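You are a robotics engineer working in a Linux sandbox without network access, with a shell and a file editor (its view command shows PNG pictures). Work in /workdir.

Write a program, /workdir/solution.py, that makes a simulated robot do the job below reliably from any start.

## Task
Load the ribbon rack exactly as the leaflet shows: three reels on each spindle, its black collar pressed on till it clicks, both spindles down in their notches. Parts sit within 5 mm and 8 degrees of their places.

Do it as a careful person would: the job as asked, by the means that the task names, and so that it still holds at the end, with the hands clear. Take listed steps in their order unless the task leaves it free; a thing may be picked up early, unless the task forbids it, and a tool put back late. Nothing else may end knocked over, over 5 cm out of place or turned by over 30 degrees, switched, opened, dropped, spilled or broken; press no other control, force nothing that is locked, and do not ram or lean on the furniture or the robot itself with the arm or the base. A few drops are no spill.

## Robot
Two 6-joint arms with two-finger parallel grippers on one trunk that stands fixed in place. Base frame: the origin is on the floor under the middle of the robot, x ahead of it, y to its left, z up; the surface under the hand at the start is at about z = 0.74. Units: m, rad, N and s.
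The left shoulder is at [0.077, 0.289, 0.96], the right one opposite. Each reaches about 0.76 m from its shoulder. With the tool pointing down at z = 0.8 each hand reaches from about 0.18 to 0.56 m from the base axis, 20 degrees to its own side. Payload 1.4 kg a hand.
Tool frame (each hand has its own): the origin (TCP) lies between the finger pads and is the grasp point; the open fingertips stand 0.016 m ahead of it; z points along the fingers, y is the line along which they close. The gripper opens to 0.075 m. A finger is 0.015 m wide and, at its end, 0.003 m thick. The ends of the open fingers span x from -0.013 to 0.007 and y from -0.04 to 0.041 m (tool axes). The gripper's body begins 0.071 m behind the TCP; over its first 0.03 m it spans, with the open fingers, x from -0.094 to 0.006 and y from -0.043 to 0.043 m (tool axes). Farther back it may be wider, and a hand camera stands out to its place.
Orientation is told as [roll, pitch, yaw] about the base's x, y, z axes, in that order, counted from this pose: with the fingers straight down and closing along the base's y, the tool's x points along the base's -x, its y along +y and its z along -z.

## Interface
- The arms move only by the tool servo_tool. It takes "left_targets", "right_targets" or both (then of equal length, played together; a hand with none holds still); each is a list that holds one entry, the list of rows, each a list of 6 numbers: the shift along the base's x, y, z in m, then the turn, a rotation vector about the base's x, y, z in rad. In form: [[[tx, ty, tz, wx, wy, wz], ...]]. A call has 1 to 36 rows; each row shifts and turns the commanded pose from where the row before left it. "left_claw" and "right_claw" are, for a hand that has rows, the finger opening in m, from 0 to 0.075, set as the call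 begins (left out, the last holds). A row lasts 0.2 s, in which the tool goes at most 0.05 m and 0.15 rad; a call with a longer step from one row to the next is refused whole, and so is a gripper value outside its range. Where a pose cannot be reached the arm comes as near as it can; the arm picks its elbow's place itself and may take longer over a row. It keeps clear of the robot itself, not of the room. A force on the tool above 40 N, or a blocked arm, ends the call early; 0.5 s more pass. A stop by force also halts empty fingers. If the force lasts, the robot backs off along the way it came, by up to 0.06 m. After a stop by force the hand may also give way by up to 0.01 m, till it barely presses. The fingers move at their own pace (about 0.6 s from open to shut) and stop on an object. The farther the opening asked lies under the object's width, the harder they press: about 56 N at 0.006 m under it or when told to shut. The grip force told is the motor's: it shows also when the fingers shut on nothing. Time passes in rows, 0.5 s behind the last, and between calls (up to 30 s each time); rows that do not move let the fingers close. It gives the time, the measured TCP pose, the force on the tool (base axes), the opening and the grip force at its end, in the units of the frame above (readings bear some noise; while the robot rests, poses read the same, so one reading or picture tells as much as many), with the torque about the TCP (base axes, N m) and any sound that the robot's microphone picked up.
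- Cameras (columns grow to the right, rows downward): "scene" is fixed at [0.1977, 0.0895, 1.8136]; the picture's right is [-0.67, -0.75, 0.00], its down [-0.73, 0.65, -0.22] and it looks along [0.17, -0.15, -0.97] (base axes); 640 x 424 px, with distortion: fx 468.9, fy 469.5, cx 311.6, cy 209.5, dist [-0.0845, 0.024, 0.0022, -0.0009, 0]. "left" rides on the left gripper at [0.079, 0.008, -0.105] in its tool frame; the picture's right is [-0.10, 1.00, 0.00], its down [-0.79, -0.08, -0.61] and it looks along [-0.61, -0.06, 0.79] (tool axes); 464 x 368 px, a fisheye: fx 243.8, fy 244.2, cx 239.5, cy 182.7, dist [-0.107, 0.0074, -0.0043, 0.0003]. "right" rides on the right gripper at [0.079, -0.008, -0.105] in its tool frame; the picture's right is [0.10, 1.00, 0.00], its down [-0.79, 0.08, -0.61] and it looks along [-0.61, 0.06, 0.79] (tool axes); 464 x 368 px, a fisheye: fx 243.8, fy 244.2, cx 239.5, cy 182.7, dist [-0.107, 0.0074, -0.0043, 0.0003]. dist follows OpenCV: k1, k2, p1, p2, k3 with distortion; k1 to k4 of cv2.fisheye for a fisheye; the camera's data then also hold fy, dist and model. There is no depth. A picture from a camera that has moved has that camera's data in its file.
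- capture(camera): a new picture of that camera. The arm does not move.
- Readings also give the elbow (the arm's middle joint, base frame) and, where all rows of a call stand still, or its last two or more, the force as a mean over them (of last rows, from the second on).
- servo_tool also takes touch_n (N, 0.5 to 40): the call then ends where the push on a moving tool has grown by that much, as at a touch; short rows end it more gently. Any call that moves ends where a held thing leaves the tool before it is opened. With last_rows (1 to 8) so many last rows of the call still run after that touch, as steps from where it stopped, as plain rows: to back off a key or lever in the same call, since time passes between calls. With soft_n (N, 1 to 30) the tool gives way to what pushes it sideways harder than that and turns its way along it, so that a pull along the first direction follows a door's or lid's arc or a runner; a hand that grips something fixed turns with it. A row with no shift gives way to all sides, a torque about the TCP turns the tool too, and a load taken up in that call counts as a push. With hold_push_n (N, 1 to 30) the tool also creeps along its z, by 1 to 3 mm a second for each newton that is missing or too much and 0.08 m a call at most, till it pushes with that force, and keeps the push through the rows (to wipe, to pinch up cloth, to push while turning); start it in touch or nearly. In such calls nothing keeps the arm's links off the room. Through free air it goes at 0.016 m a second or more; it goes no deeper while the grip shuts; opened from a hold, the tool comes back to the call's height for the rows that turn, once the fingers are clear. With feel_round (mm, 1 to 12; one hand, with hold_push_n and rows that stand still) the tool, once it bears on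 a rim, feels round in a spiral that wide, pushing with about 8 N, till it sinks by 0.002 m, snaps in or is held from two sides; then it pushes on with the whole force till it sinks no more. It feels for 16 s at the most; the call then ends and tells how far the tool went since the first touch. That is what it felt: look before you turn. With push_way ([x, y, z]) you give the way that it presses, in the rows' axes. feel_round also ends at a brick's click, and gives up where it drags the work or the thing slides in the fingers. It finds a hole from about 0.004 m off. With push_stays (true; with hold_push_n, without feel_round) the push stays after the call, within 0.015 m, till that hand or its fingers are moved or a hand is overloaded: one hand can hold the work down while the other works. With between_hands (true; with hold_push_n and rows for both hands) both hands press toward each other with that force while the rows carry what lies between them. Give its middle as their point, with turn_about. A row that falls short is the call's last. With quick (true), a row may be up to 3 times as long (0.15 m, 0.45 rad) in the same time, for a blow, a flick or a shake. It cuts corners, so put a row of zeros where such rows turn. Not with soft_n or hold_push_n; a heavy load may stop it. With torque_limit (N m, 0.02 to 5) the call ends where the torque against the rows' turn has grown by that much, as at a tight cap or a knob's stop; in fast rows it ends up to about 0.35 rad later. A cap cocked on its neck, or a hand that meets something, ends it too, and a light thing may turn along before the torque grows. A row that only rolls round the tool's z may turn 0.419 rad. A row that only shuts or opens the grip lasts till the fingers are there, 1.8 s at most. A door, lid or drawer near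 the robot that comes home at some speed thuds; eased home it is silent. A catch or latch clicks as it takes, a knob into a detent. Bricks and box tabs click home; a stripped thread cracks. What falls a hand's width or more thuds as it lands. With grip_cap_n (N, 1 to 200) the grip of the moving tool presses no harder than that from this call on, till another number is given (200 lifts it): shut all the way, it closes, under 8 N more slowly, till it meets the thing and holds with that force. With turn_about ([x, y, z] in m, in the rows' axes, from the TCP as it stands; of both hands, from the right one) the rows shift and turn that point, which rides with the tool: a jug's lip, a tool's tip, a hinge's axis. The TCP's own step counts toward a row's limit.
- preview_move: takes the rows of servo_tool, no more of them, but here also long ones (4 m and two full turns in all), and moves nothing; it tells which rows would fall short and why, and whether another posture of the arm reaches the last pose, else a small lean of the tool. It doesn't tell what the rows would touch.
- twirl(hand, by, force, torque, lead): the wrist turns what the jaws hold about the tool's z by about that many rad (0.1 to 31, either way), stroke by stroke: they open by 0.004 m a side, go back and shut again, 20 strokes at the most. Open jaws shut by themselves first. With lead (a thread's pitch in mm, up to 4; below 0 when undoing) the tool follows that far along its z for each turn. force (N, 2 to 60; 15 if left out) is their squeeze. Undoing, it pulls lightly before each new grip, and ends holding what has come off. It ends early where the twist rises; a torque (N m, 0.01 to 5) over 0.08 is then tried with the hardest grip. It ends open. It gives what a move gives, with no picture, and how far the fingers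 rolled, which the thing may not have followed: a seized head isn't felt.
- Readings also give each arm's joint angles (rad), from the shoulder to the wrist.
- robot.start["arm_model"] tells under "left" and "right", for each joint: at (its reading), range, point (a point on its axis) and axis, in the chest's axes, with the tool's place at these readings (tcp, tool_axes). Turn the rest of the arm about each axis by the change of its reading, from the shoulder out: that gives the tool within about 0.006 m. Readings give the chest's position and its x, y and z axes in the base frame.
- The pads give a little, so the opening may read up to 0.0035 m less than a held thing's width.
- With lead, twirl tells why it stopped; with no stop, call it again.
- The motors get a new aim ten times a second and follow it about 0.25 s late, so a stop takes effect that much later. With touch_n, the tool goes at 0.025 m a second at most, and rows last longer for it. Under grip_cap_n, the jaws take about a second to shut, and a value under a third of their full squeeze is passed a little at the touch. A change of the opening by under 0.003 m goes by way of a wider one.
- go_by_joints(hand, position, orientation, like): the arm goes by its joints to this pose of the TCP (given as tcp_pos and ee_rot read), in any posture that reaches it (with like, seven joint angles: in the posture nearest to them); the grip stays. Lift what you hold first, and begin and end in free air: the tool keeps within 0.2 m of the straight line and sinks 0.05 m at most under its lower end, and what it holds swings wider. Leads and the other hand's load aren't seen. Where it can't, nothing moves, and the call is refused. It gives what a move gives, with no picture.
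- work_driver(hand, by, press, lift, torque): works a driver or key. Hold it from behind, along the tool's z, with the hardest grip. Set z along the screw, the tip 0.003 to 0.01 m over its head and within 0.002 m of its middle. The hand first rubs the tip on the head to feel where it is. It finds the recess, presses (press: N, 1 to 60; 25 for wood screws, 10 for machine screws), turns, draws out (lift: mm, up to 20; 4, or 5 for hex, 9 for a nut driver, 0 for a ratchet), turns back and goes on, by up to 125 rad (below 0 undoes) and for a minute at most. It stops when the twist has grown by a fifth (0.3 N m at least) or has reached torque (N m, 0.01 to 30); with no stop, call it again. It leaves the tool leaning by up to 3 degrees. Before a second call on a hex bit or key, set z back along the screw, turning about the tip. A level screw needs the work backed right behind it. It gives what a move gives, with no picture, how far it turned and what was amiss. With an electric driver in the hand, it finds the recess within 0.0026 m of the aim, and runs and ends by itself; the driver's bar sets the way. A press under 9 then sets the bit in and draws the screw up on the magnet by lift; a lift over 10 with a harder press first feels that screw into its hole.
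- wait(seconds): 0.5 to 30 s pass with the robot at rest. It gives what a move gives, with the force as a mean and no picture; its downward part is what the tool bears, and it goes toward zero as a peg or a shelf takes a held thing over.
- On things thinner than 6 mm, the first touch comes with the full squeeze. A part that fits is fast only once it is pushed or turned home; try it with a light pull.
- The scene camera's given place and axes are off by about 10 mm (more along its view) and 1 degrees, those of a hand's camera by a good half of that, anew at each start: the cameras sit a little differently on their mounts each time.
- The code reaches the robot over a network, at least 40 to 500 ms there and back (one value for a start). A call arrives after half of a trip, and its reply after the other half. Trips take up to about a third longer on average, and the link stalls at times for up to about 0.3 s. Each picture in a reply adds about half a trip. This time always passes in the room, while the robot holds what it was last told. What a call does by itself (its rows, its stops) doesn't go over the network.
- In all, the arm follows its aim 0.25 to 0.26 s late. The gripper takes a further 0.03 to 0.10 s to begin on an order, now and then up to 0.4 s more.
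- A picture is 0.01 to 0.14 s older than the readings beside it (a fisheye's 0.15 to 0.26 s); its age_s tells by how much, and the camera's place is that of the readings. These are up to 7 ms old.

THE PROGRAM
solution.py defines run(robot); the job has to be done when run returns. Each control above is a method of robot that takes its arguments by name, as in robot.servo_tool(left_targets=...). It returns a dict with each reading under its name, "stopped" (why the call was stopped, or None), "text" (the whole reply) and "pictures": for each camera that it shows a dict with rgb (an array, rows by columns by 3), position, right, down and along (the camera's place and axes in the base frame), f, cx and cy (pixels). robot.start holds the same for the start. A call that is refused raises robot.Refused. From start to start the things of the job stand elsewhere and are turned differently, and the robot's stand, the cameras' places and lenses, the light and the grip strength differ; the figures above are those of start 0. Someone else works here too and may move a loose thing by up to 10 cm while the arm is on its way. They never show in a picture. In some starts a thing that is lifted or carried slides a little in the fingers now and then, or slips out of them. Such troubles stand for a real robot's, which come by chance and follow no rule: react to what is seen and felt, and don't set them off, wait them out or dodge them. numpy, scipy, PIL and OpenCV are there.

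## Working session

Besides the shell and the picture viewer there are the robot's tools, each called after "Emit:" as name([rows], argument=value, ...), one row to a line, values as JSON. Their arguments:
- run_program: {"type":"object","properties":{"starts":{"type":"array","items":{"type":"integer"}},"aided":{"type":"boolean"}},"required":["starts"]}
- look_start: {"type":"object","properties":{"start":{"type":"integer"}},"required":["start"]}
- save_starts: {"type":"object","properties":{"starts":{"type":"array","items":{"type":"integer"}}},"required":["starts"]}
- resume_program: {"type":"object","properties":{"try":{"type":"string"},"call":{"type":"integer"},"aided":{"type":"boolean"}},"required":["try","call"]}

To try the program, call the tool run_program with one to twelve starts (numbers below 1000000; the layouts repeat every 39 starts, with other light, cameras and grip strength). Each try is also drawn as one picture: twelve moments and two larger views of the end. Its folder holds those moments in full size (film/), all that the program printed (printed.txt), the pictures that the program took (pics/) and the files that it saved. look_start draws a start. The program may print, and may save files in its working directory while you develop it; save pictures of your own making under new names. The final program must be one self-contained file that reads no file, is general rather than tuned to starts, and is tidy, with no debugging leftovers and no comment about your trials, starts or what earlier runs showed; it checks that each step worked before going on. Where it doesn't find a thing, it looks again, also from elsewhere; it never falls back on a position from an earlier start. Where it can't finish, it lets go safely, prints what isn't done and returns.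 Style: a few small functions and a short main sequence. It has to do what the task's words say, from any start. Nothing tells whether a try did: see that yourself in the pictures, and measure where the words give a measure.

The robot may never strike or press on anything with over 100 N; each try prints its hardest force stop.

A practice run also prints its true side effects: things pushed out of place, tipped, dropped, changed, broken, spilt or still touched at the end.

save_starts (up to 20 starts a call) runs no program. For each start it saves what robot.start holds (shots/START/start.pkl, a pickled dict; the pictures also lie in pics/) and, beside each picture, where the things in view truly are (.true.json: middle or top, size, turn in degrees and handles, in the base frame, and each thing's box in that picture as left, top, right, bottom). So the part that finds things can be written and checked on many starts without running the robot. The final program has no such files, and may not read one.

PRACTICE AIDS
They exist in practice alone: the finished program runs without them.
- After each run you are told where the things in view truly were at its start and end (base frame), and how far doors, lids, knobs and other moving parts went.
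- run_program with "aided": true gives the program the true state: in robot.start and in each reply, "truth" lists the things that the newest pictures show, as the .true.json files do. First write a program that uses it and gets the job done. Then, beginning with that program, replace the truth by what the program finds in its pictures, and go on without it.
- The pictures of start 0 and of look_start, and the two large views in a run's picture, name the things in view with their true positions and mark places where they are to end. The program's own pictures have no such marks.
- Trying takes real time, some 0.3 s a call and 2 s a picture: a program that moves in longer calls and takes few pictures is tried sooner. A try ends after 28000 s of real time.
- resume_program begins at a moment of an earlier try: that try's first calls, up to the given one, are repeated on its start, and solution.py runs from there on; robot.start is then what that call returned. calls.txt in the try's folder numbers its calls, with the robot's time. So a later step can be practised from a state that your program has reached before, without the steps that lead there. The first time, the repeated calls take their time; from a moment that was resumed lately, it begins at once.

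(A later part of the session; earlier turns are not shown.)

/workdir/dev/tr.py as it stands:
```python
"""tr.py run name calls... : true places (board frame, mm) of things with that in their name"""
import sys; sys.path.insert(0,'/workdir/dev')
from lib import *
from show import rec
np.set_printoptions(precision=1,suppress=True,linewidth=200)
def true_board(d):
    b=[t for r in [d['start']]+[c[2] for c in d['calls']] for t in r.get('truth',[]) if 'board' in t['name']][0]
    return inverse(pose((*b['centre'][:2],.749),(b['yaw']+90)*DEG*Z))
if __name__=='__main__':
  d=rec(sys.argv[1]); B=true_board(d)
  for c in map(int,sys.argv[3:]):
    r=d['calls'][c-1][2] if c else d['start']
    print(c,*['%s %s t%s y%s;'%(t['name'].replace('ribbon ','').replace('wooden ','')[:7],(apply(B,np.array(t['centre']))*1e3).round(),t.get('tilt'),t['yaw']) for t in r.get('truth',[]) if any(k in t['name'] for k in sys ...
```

Emit:
run_program(starts=[95,97,98,99,100,101,102,103,104,105,106,131], aided=true)

```text
start 95: the program ran to its end; ended at 543 s after 329 calls; force stops 0; side effects: none; picture: runs/025_start95/film.png
truly, at the start (base frame, m): wooden spindle middle [0.359, 0.31, 0.813], turned -31.0 degrees; red ribbon reel middle [0.46, -0.044, 0.76], turned 54.0 degrees; white ribbon reel middle [0.247, 0.067, 0.76], turned 112.0 degrees; green ribbon reel middle [0.284, 0.252, 0.76], turned -136.0 degrees; wooden spindle middle [0.481, -0.134, 0.813], turned 42.0 degrees; blue ribbon reel middle [0.513, -0.308, 0.751], turned 42.0 degrees; yellow ribbon reel middle [0.539, 0.264, 0.76], turned -78.0 degrees; pink ribbon reel middle [0.411, -0.169, 0.76], turned 77.0 degrees; black collar middle [0.469, 0.391, 0.755], turned -34.0 degrees;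 black collar middle [0.553, -0.217, 0.751], turned -155.0 degrees; ribbon rack middle [0.41, 0.085, 0.796], turned -90.0 degrees; ribbon project board middle [0.39, 0.085, 0.754], turned -90.0 degrees
truly, at the end (base frame, m): wooden spindle middle [0.45, 0.084, 0.831], turned 0.0 degrees; red ribbon reel middle [0.371, 0.107, 0.804], turned -178.0 degrees; white ribbon reel middle [0.371, 0.084, 0.804], turned 178.0 degrees; green ribbon reel middle [0.37, 0.061, 0.804], turned 0.0 degrees; wooden spindle middle [0.371, 0.084, 0.805], turned 180.0 degrees; blue ribbon reel middle [0.45, 0.107, 0.83], turned -180.0 degrees; yellow ribbon reel middle [0.45, 0.083, 0.83], turned 0.0 degrees; pink ribbon reel middle [0.45, 0.061, 0.83], turned 0.0 degrees; black collar middle [0.45, 0.044, 0.831], turned 0.0 degrees; black collar middle [0.371, 0.044, 0.805], turned 0.0 degrees

start 97: the program ran to its end; ended at 739 s after 414 calls; force stops 0; side effects: none; picture: runs/025_start97/film.png
truly, at the start (base frame, m): wooden spindle middle [0.278, -0.088, 0.813], turned 144.0 degrees; red ribbon reel middle [0.407, -0.251, 0.76], turned -75.0 degrees; white ribbon reel middle [0.438, 0.098, 0.76], turned 3.0 degrees; green ribbon reel middle [0.431, 0.177, 0.76], turned 154.0 degrees; wooden spindle middle [0.301, -0.326, 0.813], turned -117.0 degrees; blue ribbon reel middle [0.303, -0.17, 0.76], turned 28.0 degrees; yellow ribbon reel middle [0.53, 0.166, 0.76], turned 101.0 degrees; pink ribbon reel middle [0.465, -0.394, 0.751], turned -50.0 degrees; black collar middle [0.262, 0.291, 0.755], turned 40.0 degrees; black collar middle [0.545, -0.13, 0.753], turned -37.0 degrees; ribbon rack middle [0.41, -0.015, 0.796], turned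 -90.0 degrees; ribbon project board middle [0.39, -0.015, 0.754], turned -90.0 degrees; ribbon leaflet middle [0.729, -0.01, 0.873], turned -92.0 degrees
truly, at the end (base frame, m): wooden spindle middle [0.371, -0.016, 0.805], turned 0.0 degrees; red ribbon reel middle [0.37, 0.007, 0.804], turned -180.0 degrees; white ribbon reel middle [0.371, -0.016, 0.804], turned -180.0 degrees; green ribbon reel middle [0.371, -0.039, 0.804], turned -180.0 degrees; wooden spindle middle [0.45, -0.015, 0.831], turned -1.0 degrees; blue ribbon reel middle [0.45, 0.008, 0.83], turned -180.0 degrees; yellow ribbon reel middle [0.45, -0.015, 0.83], turned 0.0 degrees; pink ribbon reel middle [0.45, -0.038, 0.83], turned 179.0 degrees; black collar middle [0.45, -0.055, 0.831], turned -180.0 degrees; black collar middle [0.371, -0.056, 0.805], turned -180.0 degrees

start 98: the program ran to its end; ended at 613 s after 353 calls; force stops 0; side effects: none; picture: runs/025_start98/film.png
truly, at the start (base frame, m): wooden spindle middle [0.609, 0.327, 0.804], turned -93.0 degrees; red ribbon reel middle [0.617, -0.225, 0.751], turned 7.0 degrees; white ribbon reel middle [0.489, 0.405, 0.76], turned 171.0 degrees; green ribbon reel middle [0.36, 0.408, 0.76], turned 77.0 degrees; wooden spindle middle [0.57, -0.142, 0.813], turned -10.0 degrees; blue ribbon reel middle [0.335, -0.092, 0.76], turned -15.0 degrees; yellow ribbon reel middle [0.506, 0.318, 0.76], turned 61.0 degrees; pink ribbon reel middle [0.478, -0.119, 0.76], turned 133.0 degrees; black collar middle [0.433, 0.309, 0.755], turned -173.0 degrees; black collar middle [0.302, 0.146, 0.755], turned 30.0 degrees; ribbon rack middle [0.46, 0.085, 0.796], turned -90.0 degrees; ribbon project board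 middle [0.44, 0.085, 0.754], turned -90.0 degrees
truly, at the end (base frame, m): wooden spindle middle [0.42, 0.086, 0.805], turned 180.0 degrees; red ribbon reel middle [0.42, 0.109, 0.804], turned 180.0 degrees; white ribbon reel middle [0.42, 0.086, 0.804], turned 0.0 degrees; green ribbon reel middle [0.42, 0.064, 0.804], turned 0.0 degrees; wooden spindle middle [0.5, 0.086, 0.831], turned -180.0 degrees; blue ribbon reel middle [0.5, 0.109, 0.83], turned -180.0 degrees; yellow ribbon reel middle [0.5, 0.085, 0.83], turned -180.0 degrees; pink ribbon reel middle [0.5, 0.063, 0.83], turned 0.0 degrees; black collar middle [0.42, 0.046, 0.805], turned 180.0 degrees; black collar middle [0.5, 0.046, 0.831], turned -180.0 degrees

start 99: the program ran to its end; ended at 729 s after 393 calls; force stops 0; side effects: none; picture: runs/025_start99/film.png
truly, at the start (base frame, m): wooden spindle middle [0.425, 0.217, 0.813], turned -32.0 degrees; red ribbon reel middle [0.504, -0.213, 0.76], turned -46.0 degrees; white ribbon reel middle [0.355, 0.38, 0.759], turned -73.0 degrees; green ribbon reel middle [0.297, 0.272, 0.76], turned -174.0 degrees; wooden spindle middle [0.567, -0.057, 0.813], turned -174.0 degrees; blue ribbon reel middle [0.412, -0.269, 0.76], turned 116.0 degrees; yellow ribbon reel middle [0.479, 0.34, 0.76], turned -62.0 degrees; pink ribbon reel middle [0.588, -0.144, 0.76], turned 88.0 degrees; black collar middle [0.535, 0.155, 0.755], turned -173.0 degrees; black collar middle [0.283, -0.198, 0.752], turned -177.0 degrees; ribbon rack middle [0.46, 0.035, 0.796], turned -90.0 degrees; ribbon project board middle [0.44, 0.035, 0.754], turned -90.0 degrees
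truly, at the end (base frame, m): wooden spindle middle [0.501, 0.036, 0.831], turned 180.0 degrees; red ribbon reel middle [0.42, 0.058, 0.804], turned -180.0 degrees; white ribbon reel middle [0.419, 0.034, 0.804], turned 0.0 degrees; green ribbon reel middle [0.42, 0.012, 0.804], turned 0.0 degrees; wooden spindle middle [0.419, 0.035, 0.805], turned 0.0 degrees; blue ribbon reel middle [0.501, 0.059, 0.83], turned 0.0 degrees; yellow ribbon reel middle [0.501, 0.037, 0.83], turned 0.0 degrees; pink ribbon reel middle [0.501, 0.015, 0.83], turned 0.0 degrees; black collar middle [0.501, -0.004, 0.831], turned -180.0 degrees; black collar middle [0.419, -0.005, 0.805], turned -180.0 degrees

start 100: the program ran to its end; ended at 729 s after 404 calls; force stops 0; side effects: none; picture: runs/025_start100/film.png
truly, at the start (base frame, m): wooden spindle middle [0.551, 0.285, 0.813], turned 25.0 degrees; red ribbon reel middle [0.501, -0.312, 0.751], turned -126.0 degrees; white ribbon reel middle [0.637, 0.221, 0.76], turned -96.0 degrees; green ribbon reel middle [0.482, 0.405, 0.76], turned -54.0 degrees; wooden spindle middle [0.359, 0.027, 0.813], turned 112.0 degrees; blue ribbon reel middle [0.369, -0.227, 0.76], turned 148.0 degrees; yellow ribbon reel middle [0.358, 0.342, 0.76], turned -98.0 degrees; pink ribbon reel middle [0.632, -0.049, 0.76], turned -26.0 degrees; black collar middle [0.434, 0.21, 0.755], turned 59.0 degrees; black collar middle [0.388, -0.121, 0.755], turned 8.0 degrees; ribbon rack middle [0.51, 0.085, 0.796], turned -90.0 degrees; ribbon project board middle [0.49, 0.085, 0.754], turned -90.0 degrees
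truly, at the end (base frame, m): wooden spindle middle [0.47, 0.086, 0.805], turned 0.0 degrees; red ribbon reel middle [0.47, 0.109, 0.804], turned 180.0 degrees; white ribbon reel middle [0.471, 0.085, 0.804], turned 180.0 degrees; green ribbon reel middle [0.471, 0.063, 0.804], turned 180.0 degrees; wooden spindle middle [0.55, 0.087, 0.831], turned 0.0 degrees; blue ribbon reel middle [0.55, 0.11, 0.83], turned 0.0 degrees; yellow ribbon reel middle [0.55, 0.087, 0.83], turned -3.0 degrees; pink ribbon reel middle [0.55, 0.064, 0.83], turned 179.0 degrees; black collar middle [0.47, 0.046, 0.805], turned 0.0 degrees; black collar middle [0.55, 0.046, 0.831], turned 180.0 degrees

start 101: the program ran to its end; ended at 686 s after 375 calls; force stops 0; side effects: none; picture: runs/025_start101/film.png
truly, at the start (base frame, m): wooden spindle middle [0.646, -0.135, 0.804], turned -89.0 degrees; red ribbon reel middle [0.606, -0.333, 0.76], turned -52.0 degrees; white ribbon reel middle [0.57, 0.221, 0.76], turned -84.0 degrees; green ribbon reel middle [0.463, 0.262, 0.76], turned 86.0 degrees; wooden spindle middle [0.453, -0.309, 0.813], turned -29.0 degrees; blue ribbon reel middle [0.349, -0.246, 0.76], turned 116.0 degrees; yellow ribbon reel middle [0.527, 0.135, 0.76], turned 16.0 degrees; pink ribbon reel middle [0.521, -0.462, 0.751], turned -34.0 degrees; black collar middle [0.665, 0.192, 0.746], turned -82.0 degrees; black collar middle [0.569, -0.247, 0.755], turned 177.0 degrees
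truly, at the end (base frame, m): wooden spindle middle [0.55, -0.064, 0.831], turned -179.0 degrees; red ribbon reel middle [0.47, -0.041, 0.804], turned 180.0 degrees; white ribbon reel middle [0.47, -0.063, 0.804], turned 180.0 degrees; green ribbon reel middle [0.47, -0.086, 0.804], turned -1.0 degrees; wooden spindle middle [0.47, -0.064, 0.805], turned 180.0 degrees; blue ribbon reel middle [0.55, -0.041, 0.83], turned 0.0 degrees; yellow ribbon reel middle [0.55, -0.064, 0.83], turned -179.0 degrees; pink ribbon reel middle [0.55, -0.086, 0.83], turned -179.0 degrees; black collar middle [0.55, -0.104, 0.831], turned 0.0 degrees; black collar middle [0.47, -0.104, 0.805], turned 0.0 degrees

start 102: the program ran to its end; ended at 622 s after 295 calls; force stops 0; side effects: none; picture: runs/025_start102/film.png
truly, at the start (base frame, m): wooden spindle middle [0.356, -0.119, 0.814], turned -94.0 degrees; red ribbon reel middle [0.463, -0.214, 0.76], turned -132.0 degrees; white ribbon reel middle [0.304, 0.244, 0.76], turned 171.0 degrees; green ribbon reel middle [0.219, 0.013, 0.76], turned 137.0 degrees; wooden spindle middle [0.342, -0.325, 0.804], turned -32.0 degrees; blue ribbon reel middle [0.21, -0.237, 0.76], turned 149.0 degrees; yellow ribbon reel middle [0.438, 0.171, 0.76], turned -8.0 degrees; pink ribbon reel middle [0.472, -0.12, 0.76], turned -43.0 degrees; black collar middle [0.221, 0.353, 0.755], turned 110.0 degrees; black collar middle [0.225, -0.334, 0.746], turned 166.0 degrees; ribbon rack middle [0.36, 0.035, 0.796], turned -90.0 degrees; ribbon project board middle [0.34, 0.035, 0.754], turned -90.0 degrees; ribbon leaflet middle [0.658, 0.033, 0.873], turned -91.0 degrees
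truly, at the end (base frame, m): wooden spindle middle [0.32, 0.036, 0.805], turned 180.0 degrees; red ribbon reel middle [0.32, 0.058, 0.804], turned 180.0 degrees; white ribbon reel middle [0.32, 0.035, 0.804], turned 0.0 degrees; green ribbon reel middle [0.32, 0.013, 0.804], turned 0.0 degrees; wooden spindle middle [0.4, 0.036, 0.831], turned 180.0 degrees; blue ribbon reel middle [0.4, 0.059, 0.83], turned 180.0 degrees; yellow ribbon reel middle [0.4, 0.036, 0.83], turned 180.0 degrees; pink ribbon reel middle [0.4, 0.014, 0.83], turned 180.0 degrees; black collar middle [0.4, -0.004, 0.831], turned 180.0 degrees; black collar middle [0.32, -0.004, 0.805], turned 0.0 degrees

start 103: the program ran to its end; ended at 735 s after 374 calls; force stops 0; side effects: none; picture: runs/025_start103/film.png
truly, at the start (base frame, m): wooden spindle middle [0.213, 0.099, 0.813], turned -64.0 degrees; red ribbon reel middle [0.256, -0.412, 0.758], turned -65.0 degrees; white ribbon reel middle [0.238, 0.219, 0.76], turned -4.0 degrees; green ribbon reel middle [0.349, 0.19, 0.76], turned 8.0 degrees; wooden spindle middle [0.454, -0.275, 0.813], turned -156.0 degrees; blue ribbon reel middle [0.385, -0.337, 0.76], turned 162.0 degrees; yellow ribbon reel middle [0.42, 0.042, 0.76], turned -105.0 degrees; pink ribbon reel middle [0.211, -0.092, 0.76], turned 109.0 degrees; black collar middle [0.287, 0.122, 0.755], turned -19.0 degrees; black collar middle [0.501, -0.027, 0.751], turned -69.0 degrees; ribbon rack middle [0.36, -0.065, 0.796], turned -90.0 degrees; ribbon project board middle [0.34, -0.065, 0.754], turned -90.0 degrees; ribbon leaflet middle [0.644, -0.016, 0.873], turned -87.0 degrees
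truly, at the end (base frame, m): wooden spindle middle [0.4, -0.065, 0.831], turned -1.0 degrees; red ribbon reel middle [0.321, -0.043, 0.804], turned 180.0 degrees; white ribbon reel middle [0.321, -0.067, 0.804], turned 180.0 degrees; green ribbon reel middle [0.32, -0.089, 0.804], turned 180.0 degrees; wooden spindle middle [0.32, -0.066, 0.805], turned 0.0 degrees; blue ribbon reel middle [0.4, -0.042, 0.83], turned -1.0 degrees; yellow ribbon reel middle [0.4, -0.066, 0.83], turned -1.0 degrees; pink ribbon reel middle [0.4, -0.088, 0.83], turned -1.0 degrees; black collar middle [0.4, -0.105, 0.831], turned -1.0 degrees; black collar middle [0.32, -0.106, 0.805], turned 180.0 degrees

start 104: the program ran to its end; ended at 671 s after 316 calls; force stops 0; side effects: none; picture: runs/025_start104/film.png
truly, at the start (base frame, m): wooden spindle middle [0.23, 0.02, 0.813], turned -35.0 degrees; red ribbon reel middle [0.339, -0.16, 0.76], turned 63.0 degrees; white ribbon reel middle [0.333, 0.418, 0.76], turned -19.0 degrees; green ribbon reel middle [0.331, 0.32, 0.76], turned 2.0 degrees; wooden spindle middle [0.387, -0.075, 0.813], turned 25.0 degrees; blue ribbon reel middle [0.468, -0.082, 0.76], turned 141.0 degrees; yellow ribbon reel middle [0.487, 0.198, 0.76], turned 105.0 degrees; pink ribbon reel middle [0.222, -0.231, 0.76], turned -79.0 degrees; black collar middle [0.26, 0.421, 0.755], turned -40.0 degrees; black collar middle [0.225, -0.077, 0.755], turned 170.0 degrees; ribbon rack middle [0.36, 0.085, 0.796], turned -90.0 degrees; ribbon project board middle [0.34, 0.085, 0.754], turned -90.0 degrees; ribbon leaflet middle [0.663, 0.152, 0.873], turned -93.0 degrees
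truly, at the end (base frame, m): wooden spindle middle [0.4, 0.085, 0.831], turned 0.0 degrees; red ribbon reel middle [0.32, 0.107, 0.804], turned -180.0 degrees; white ribbon reel middle [0.32, 0.085, 0.804], turned 0.0 degrees; green ribbon reel middle [0.32, 0.062, 0.804], turned -180.0 degrees; wooden spindle middle [0.32, 0.085, 0.805], turned -180.0 degrees; blue ribbon reel middle [0.4, 0.107, 0.83], turned -180.0 degrees; yellow ribbon reel middle [0.4, 0.084, 0.83], turned -180.0 degrees; pink ribbon reel middle [0.4, 0.062, 0.83], turned 0.0 degrees; black collar middle [0.4, 0.045, 0.831], turned -180.0 degrees; black collar middle [0.32, 0.045, 0.805], turned -180.0 degrees; ribbon rack middle [0.36, 0.085, 0.796], turned -90.0 degrees

start 105: the program ran to its end; ended at 663 s after 402 calls; force stops 0; side effects: none; picture: runs/025_start105/film.png
truly, at the start (base frame, m): wooden spindle middle [0.53, 0.012, 0.813], turned 95.0 degrees; red ribbon reel middle [0.281, -0.346, 0.76], turned 57.0 degrees; white ribbon reel middle [0.368, 0.238, 0.76], turned 100.0 degrees; green ribbon reel middle [0.348, 0.384, 0.751], turned 87.0 degrees; wooden spindle middle [0.255, 0.141, 0.813], turned 164.0 degrees; blue ribbon reel middle [0.41, -0.322, 0.76], turned -25.0 degrees; yellow ribbon reel middle [0.255, 0.217, 0.76], turned -154.0 degrees; pink ribbon reel middle [0.563, -0.363, 0.756], turned -9.0 degrees; black collar middle [0.273, -0.14, 0.755], turned -70.0 degrees; black collar middle [0.522, -0.177, 0.755], turned 77.0 degrees; ribbon rack middle [0.41, -0.015, 0.796], turned -90.0 degrees; ribbon project board middle [0.39, -0.015, 0.754], turned -90.0 degrees
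truly, at the end (base frame, m): wooden spindle middle [0.369, -0.015, 0.805], turned 0.0 degrees; red ribbon reel middle [0.369, 0.007, 0.804], turned 0.0 degrees; white ribbon reel middle [0.369, -0.015, 0.804], turned 0.0 degrees; green ribbon reel middle [0.369, -0.038, 0.804], turned 0.0 degrees; wooden spindle middle [0.449, -0.013, 0.831], turned 0.0 degrees; blue ribbon reel middle [0.449, 0.009, 0.83], turned -180.0 degrees; yellow ribbon reel middle [0.45, -0.014, 0.83], turned 0.0 degrees; pink ribbon reel middle [0.449, -0.037, 0.83], turned -180.0 degrees; black collar middle [0.369, -0.056, 0.805], turned 0.0 degrees; black collar middle [0.449, -0.054, 0.831], turned -180.0 degrees

start 106: the program ran to its end; ended at 515 s after 311 calls; force stops 0; side effects: none; picture: runs/025_start106/film.png
truly, at the start (base frame, m): wooden spindle middle [0.313, 0.106, 0.813], turned -90.0 degrees; red ribbon reel middle [0.417, -0.253, 0.76], turned 36.0 degrees; white ribbon reel middle [0.324, 0.32, 0.76], turned -70.0 degrees; green ribbon reel middle [0.441, 0.299, 0.76], turned -50.0 degrees; wooden spindle middle [0.319, -0.07, 0.813], turned -11.0 degrees; blue ribbon reel middle [0.484, -0.112, 0.76], turned -178.0 degrees; yellow ribbon reel middle [0.54, 0.378, 0.76], turned -73.0 degrees; pink ribbon reel middle [0.567, -0.031, 0.76], turned -112.0 degrees; black collar middle [0.301, 0.033, 0.755], turned 103.0 degrees; black collar middle [0.498, -0.262, 0.752], turned 77.0 degrees; ribbon rack middle [0.46, 0.085, 0.796], turned -90.0 degrees; ribbon project board middle [0.44, 0.085, 0.754], turned -90.0 degrees
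truly, at the end (base frame, m): wooden spindle middle [0.501, 0.086, 0.831], turned 0.0 degrees; red ribbon reel middle [0.421, 0.108, 0.804], turned 180.0 degrees; white ribbon reel middle [0.421, 0.085, 0.804], turned 0.0 degrees; green ribbon reel middle [0.42, 0.062, 0.804], turned 180.0 degrees; wooden spindle middle [0.421, 0.085, 0.805], turned -180.0 degrees; blue ribbon reel middle [0.501, 0.108, 0.83], turned 0.0 degrees; yellow ribbon reel middle [0.501, 0.085, 0.83], turned 0.0 degrees; pink ribbon reel middle [0.501, 0.063, 0.83], turned 0.0 degrees; black collar middle [0.421, 0.045, 0.805], turned 0.0 degrees; black collar middle [0.5, 0.045, 0.831], turned 0.0 degrees

start 131: the program ran to its end; ended at 720 s after 347 calls; force stops 0; side effects: none; picture: runs/025_start131/film.png
truly, at the start (base frame, m): wooden spindle middle [0.41, -0.111, 0.813], turned -118.0 degrees; red ribbon reel middle [0.515, -0.174, 0.756], turned -101.0 degrees; white ribbon reel middle [0.475, 0.331, 0.76], turned 150.0 degrees; green ribbon reel middle [0.197, 0.372, 0.76], turned 80.0 degrees; wooden spindle middle [0.32, -0.014, 0.813], turned 61.0 degrees; blue ribbon reel middle [0.457, -0.288, 0.751], turned 33.0 degrees; yellow ribbon reel middle [0.478, 0.244, 0.76], turned 144.0 degrees; pink ribbon reel middle [0.283, -0.249, 0.76], turned 0.0 degrees; black collar middle [0.421, -0.055, 0.755], turned 173.0 degrees; black collar middle [0.184, -0.123, 0.753], turned -109.0 degrees; ribbon rack middle [0.36, 0.085, 0.796], turned -90.0 degrees; ribbon project board middle [0.34, 0.085, 0.754], turned -90.0 degrees; ribbon leaflet middle [0.646, 0.149, 0.873], turned -91.0 degrees
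truly, at the end (base frame, m): wooden spindle middle [0.4, 0.086, 0.831], turned 0.0 degrees; red ribbon reel middle [0.32, 0.109, 0.804], turned 180.0 degrees; white ribbon reel middle [0.32, 0.087, 0.804], turned 0.0 degrees; green ribbon reel middle [0.32, 0.064, 0.804], turned 0.0 degrees; wooden spindle middle [0.32, 0.086, 0.805], turned 0.0 degrees; blue ribbon reel middle [0.4, 0.109, 0.83], turned 180.0 degrees; yellow ribbon reel middle [0.399, 0.086, 0.83], turned 180.0 degrees; pink ribbon reel middle [0.399, 0.064, 0.83], turned 180.0 degrees; black collar middle [0.32, 0.046, 0.805], turned 180.0 degrees; black collar middle [0.4, 0.046, 0.831], turned 0.0 degrees; ribbon rack middle [0.36, 0.085, 0.796], turned -90.0 degrees; ribbon project board middle [0.34, 0.085, 0.754], turned -90.0 degrees
```

```bash
cd /workdir && python3 dev/sum.py "025*"
```

```text
== 025_start100 layout 22 OK | 404   728s  | takes 17 | pecks 3 | snaps 2
== 025_start101 layout 23 OK | 375   686s  | takes 16 | pecks 4 | snaps 2
== 025_start102 layout 24 OK | 295   622s  | takes 14 | pecks 0 | snaps 2
== 025_start103 layout 25 OK | 374   735s  | takes 18 | pecks 1 | snaps 2
     68   173s the red part is not where it was.
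== 025_start104 layout 26 OK | 316   670s  | takes 14 | pecks 3 whi@64:3xl99 | snaps 2
    290   617s the right arm was stopped: stopped in row 12 (right hand): the held thing left the tool; the commanded pose is now the meas
    290   617s SEEK spindle
== 025_start105 layout 27 OK | 402   662s  | takes 14 | pecks 11 spi@27:4xl19 whi@121:7xr99 | snaps 2
== 025_start106 layout 28 OK | 311   515s  | takes 13 | pecks 3 | snaps 2
== 025_start131 layout 14 OK | 347   719s  | takes 14 | pecks 6 pin@250:4xr99 | snaps 2
== 025_start95 layout 17 OK | 329   543s  | takes 14 | pecks 4 | snaps 2
== 025_start97 layout 19 OK | 414   738s  | takes 18 | pecks 8 yel@269:5xr99 | snaps 2
    101   209s the green part is not where it was.
== 025_start98 layout 20 OK | 353   612s  | takes 14 | pecks 7 spi@27:3xl19 | snaps 2
== 025_start99 layout 21 OK | 393   728s  | takes 17 | pecks 5 | snaps 2
```

```bash
cd /workdir && awk '$1>=280' runs/025_start104/log.txt | cut -c1-210; python3 dev/tr.py 25/104 spindle 286 288 291 292 293
```

```text
 280   590s   look l  588/868 [-0.   0.1 -0.4  0.1 -0.   0. ]
 280   590s     loc collar 0 0.77 [77.3 77.3] at [   0.3 -135.1   98.8] moved [ 0.2 -0.1  0.4] axis [-0.1  0.2 57.3]
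 280   590s     loc collar 0 0.77 [77.3 77.3] at [   0.3 -135.1   98.8] moved [ 0.2 -0.1  0.4] axis [-0.1  0.2 57.3]
 280   590s TAKE spindle by right cost 0.8 lean -50 from [   0.5 -135.3   -0. ] to [60.  62.5 81.5]
 281   597s      travel l [-74.3 372.8 252. ] lag [-2.2 -0.8  0.4] F [1.9 1.2 0.1] 
 282   603s      travel r [  13.5 -153.6  121.3] lag [ 0.2  0.9 -1.7] F [-0.8 -0.9  0.5] 
 283   603s   look r  728/955 [ 0.3 -0.7  0.4  0.  -0.  -0.2]
 283   603s     loc spindle 4 0.66 [64.3 66.1 69.2] at [   1.4 -134.6    0.2] moved [0.2 0.9 0.2] axis [-0.6  0.  57.3]
 284   606s      glide r [   6.5 -140.6   93.5] lag [ 0.3 -0.4 -0.8] F [-2.2 -0.6  0.5] 
 285   606s   look r  743/994 [-0.  -0.3 -0.5 -0.1 -0.  -0.1]
 285   606s     loc spindle 4 0.63 [66.2 63.4 74.4] at [   1.  -133.8    0. ] moved [-0.2  0.3 -0.2] axis [-0.3 -0.4 57.3]
 286   609s      nudge r [ -7.5   8.3 -23.1] [   0.  -134.5   70.3] lag [-0.5  1.6 -1.1] F [ 0.8 -0.5  0.6] 
 287   610s      nudge r [-1.1  1.9 -0.4] [  -0.9 -132.    69.5] lag [-0.5  0.9 -0.8] F [ 1.  -1.   2.7] 
 288   611s      grip r [  -1.1 -131.6   69.3] lag [-0.3  0.5 -0.6] F [ 4.9 -0.8  0.4] 
 289   613s      glide r [  -1.3 -134.7   34.7] lag [2.3 1.2 5.3] F [ 1.3  0.5 -1.8] 
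 289   613s   held, opening 51.6 force 41
 289   613s PUT spindle [60.  62.5 81.5]
 290   617s PRINT Setback: the right arm was stopped: stopped in row 12 (right hand): the held thing left the tool; the commanded pose is now the measured one.
 290   617s RECOVER 1
 290   617s SEEK spindle
 291   621s      travel r [ -75.2 -542.7  249.6] lag [-2.4  1.2  1.9] F [ 1.7 -0.2  0.7] 
 292   625s      travel l [ 17.6  28.6 202.3] lag [-3.8 -2.3 -2.3] F [ 1.3 -0.2  0.9] 
 293   625s   look l  752/991 [-0.2  0.2  1.2 -0.2  0.1 -0.1]
 293   625s     match spindle 1 None
 293   625s     match spindle 1 None
 293   625s     match spindle 1 (array([ -20.9, -144.9,   27. ]), array([-57.2,  -1.3,  -3.5]))
 293   625s TAKE spindle by left cost 2.5 lean -110 from [ -20.9 -144.9   27. ] to [60.  62.5 81.5]
 294   632s      travel l [ -77.8 -144.5   84.3] lag [-3.7 -1.5 -3.2] F [0.8 0.2 1.4] 
 295   632s   look l  475/762 [ 0.8 -0.2 -0.5 -0.  -0.5  0. ]
 295   632s     loc spindle 4 0.81 [81.5 80.9] at [ -20.4 -146.1   25.2] moved [ 0.5  3.1 -0.9] axis [-57.2   2.7  -2.7]
 296   635s      glide l [ -82.3 -139.6   52.8] lag [-2.7 -3.2 -2.2] F [0.3 0.  0.6] 
 297   635s   look l  405/604 [ 0.6  0.4 -0.   0.1 -0.   0.1]
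 297   635s     loc spindle 4 0.76 [76.1 75.7] at [ -19.8 -146.3   25.3] moved [ 0.6 -0.2 -0.3] axis [-57.2   2.7  -3.1]
 298   638s      nudge l [ -7.1  -3.9 -27.2] [ -87.6 -144.5   26.3] lag [-3.8 -1.8 -2.9] F [ 0.2 -0.1  0.5] 
 299   639s      nudge l [-1.1  1.4 -0.7] [ -89.1 -142.5   24. ] lag [-3.5 -2.5 -1.3] F [-1.7  2.   0. ] 
 300   640s      grip l [ -89.9 -143.3   23.6] lag [-2.7 -1.7 -0.9] F [ 0.1 -0.7  0.4] 
 301   642s      glide l [ -19.3 -145.    58.9] lag [-1.1 -1.9  6.1] F [-1.   0.5 -2.9] 
 301   642s   held, opening 51.9 force 41
 301   642s PUT spindle [60.  62.5 81.5]
 302   649s      travel l [ 62.2  66.2 136.7] lag [-1.9 -3.1 -0.6] F [0.3 0.5 0.9] 
 303   649s   look l  523/733 [ 0.8 -1.8  2.9 -0.7 -0.   0.2]
 303   649s     hold spindle True 0.73 best 0.73 [ 3.1  0.2 -3.8 -0.1  2.8  0.3] foot [ 63.5  62.7 140. ]
 304   651s      glide l [ 62.   67.1 132.4] lag [-1.9 -4.   1.2] F [-4.9  3.1 -1.6] 
 305   653s      nudge l [ -1.6  -3.2 -17.7] [ 61.1  63.3 117. ] lag [-2.3 -3.5 -0.9] F [-2.7  1.5  0.3] 
 305   653s   rim at [ 60.   62.5 110.5]
 306   654s      nudge l [-0.9 -0.6 -3.1] [ 60.3  63.1 113.8] lag [-2.5 -3.9 -0.8] F [ 0.9  0.8 -0.5] 
 307   655s      nudge l [ -0.4  -0.5 -13. ] [ 60.   61.7 100.7] lag [-2.4 -2.9 -0.6] F [ 4.6  0.2 -0.4] 
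 307   655s   RIM spindle left 110 True calls 2
 308   656s      nudge l [-0.1  0.5  2.2] [ 59.1  61.9 100.3] lag [-1.8 -2.9  2. ] F [ 0.1  0.5 -1.2] 
 308   656s   rim at [60.  62.5 98.5]
 309   658s      nudge l [  0.5   0.4 -13.4] [60.6 61.5 89.8] lag [-2.7 -2.4 -0.9] F [ 1.8 -0.6  0.8] 
 309   658s   RIM spindle left 98 True calls 1
 310   659s      nudge l [-0.4  0.7 -8. ] [60.1 61.7 82.1] lag [-2.7 -1.9 -1.1] F [-1.  -0.2  0.3] 
 311   660s      glide l [59.7 -6.4 79.2] lag [-0.7 -0.9 -0.2] F [-2.9  1.5 -0.2] 
 312   662s      grip l [59.8 -6.3 79.2] lag [-0.8 -1.  -0.2] F [-2.6  0.5  0. ] 
 313   663s      glide l [ 69.2   0.9 128.3] lag [0.5 0.5 4.3] F [ 0.2 -0.6 -1.1] 
 314   663s   look l  597/839 [-0.4 -1.  -0.2 -0.   0.1 -0. ]
 314   663s     loc spindle 4 0.66 [66.  67.5] at [59.6 61.3 80.6] moved [ 0.2 -1.2  0.1] axis [  0.6 -57.3   0.9]
 314   663s     loc spindle 4 0.66 [66.  67.5] at [59.6 61.3 80.6] moved [ 0.2 -1.2  0.1] axis [  0.6 -57.3   0.9]
 314   663s RECOVER 2
 315   670s      travel l [-73.8 371.5 253.5] lag [-2.5  0.5 -0.5] F [ 0.9 -0.1  0.2] 
 316   670s END rss 270 cpu 142
286 spindle [   0. -135.   65.] t0 y-37.0; spindle [-20.   0.  56.] t90 y-180.0;
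288 spindle [   0. -135.   65.] t0 y-37.0; spindle [-20.   0.  56.] t90 y-180.0;
291 spindle [ -84. -143.   25.] t90 y-93.0; spindle [-20.   0.  56.] t90 y-180.0;
292 spindle [ -84. -143.   25.] t90 y-93.0; spindle [-20.   0.  56.] t90 y-180.0;
293 spindle [ -84. -143.   25.] t90 y-93.0; spindle [-20.   0.  56.] t90 y-180.0;
```

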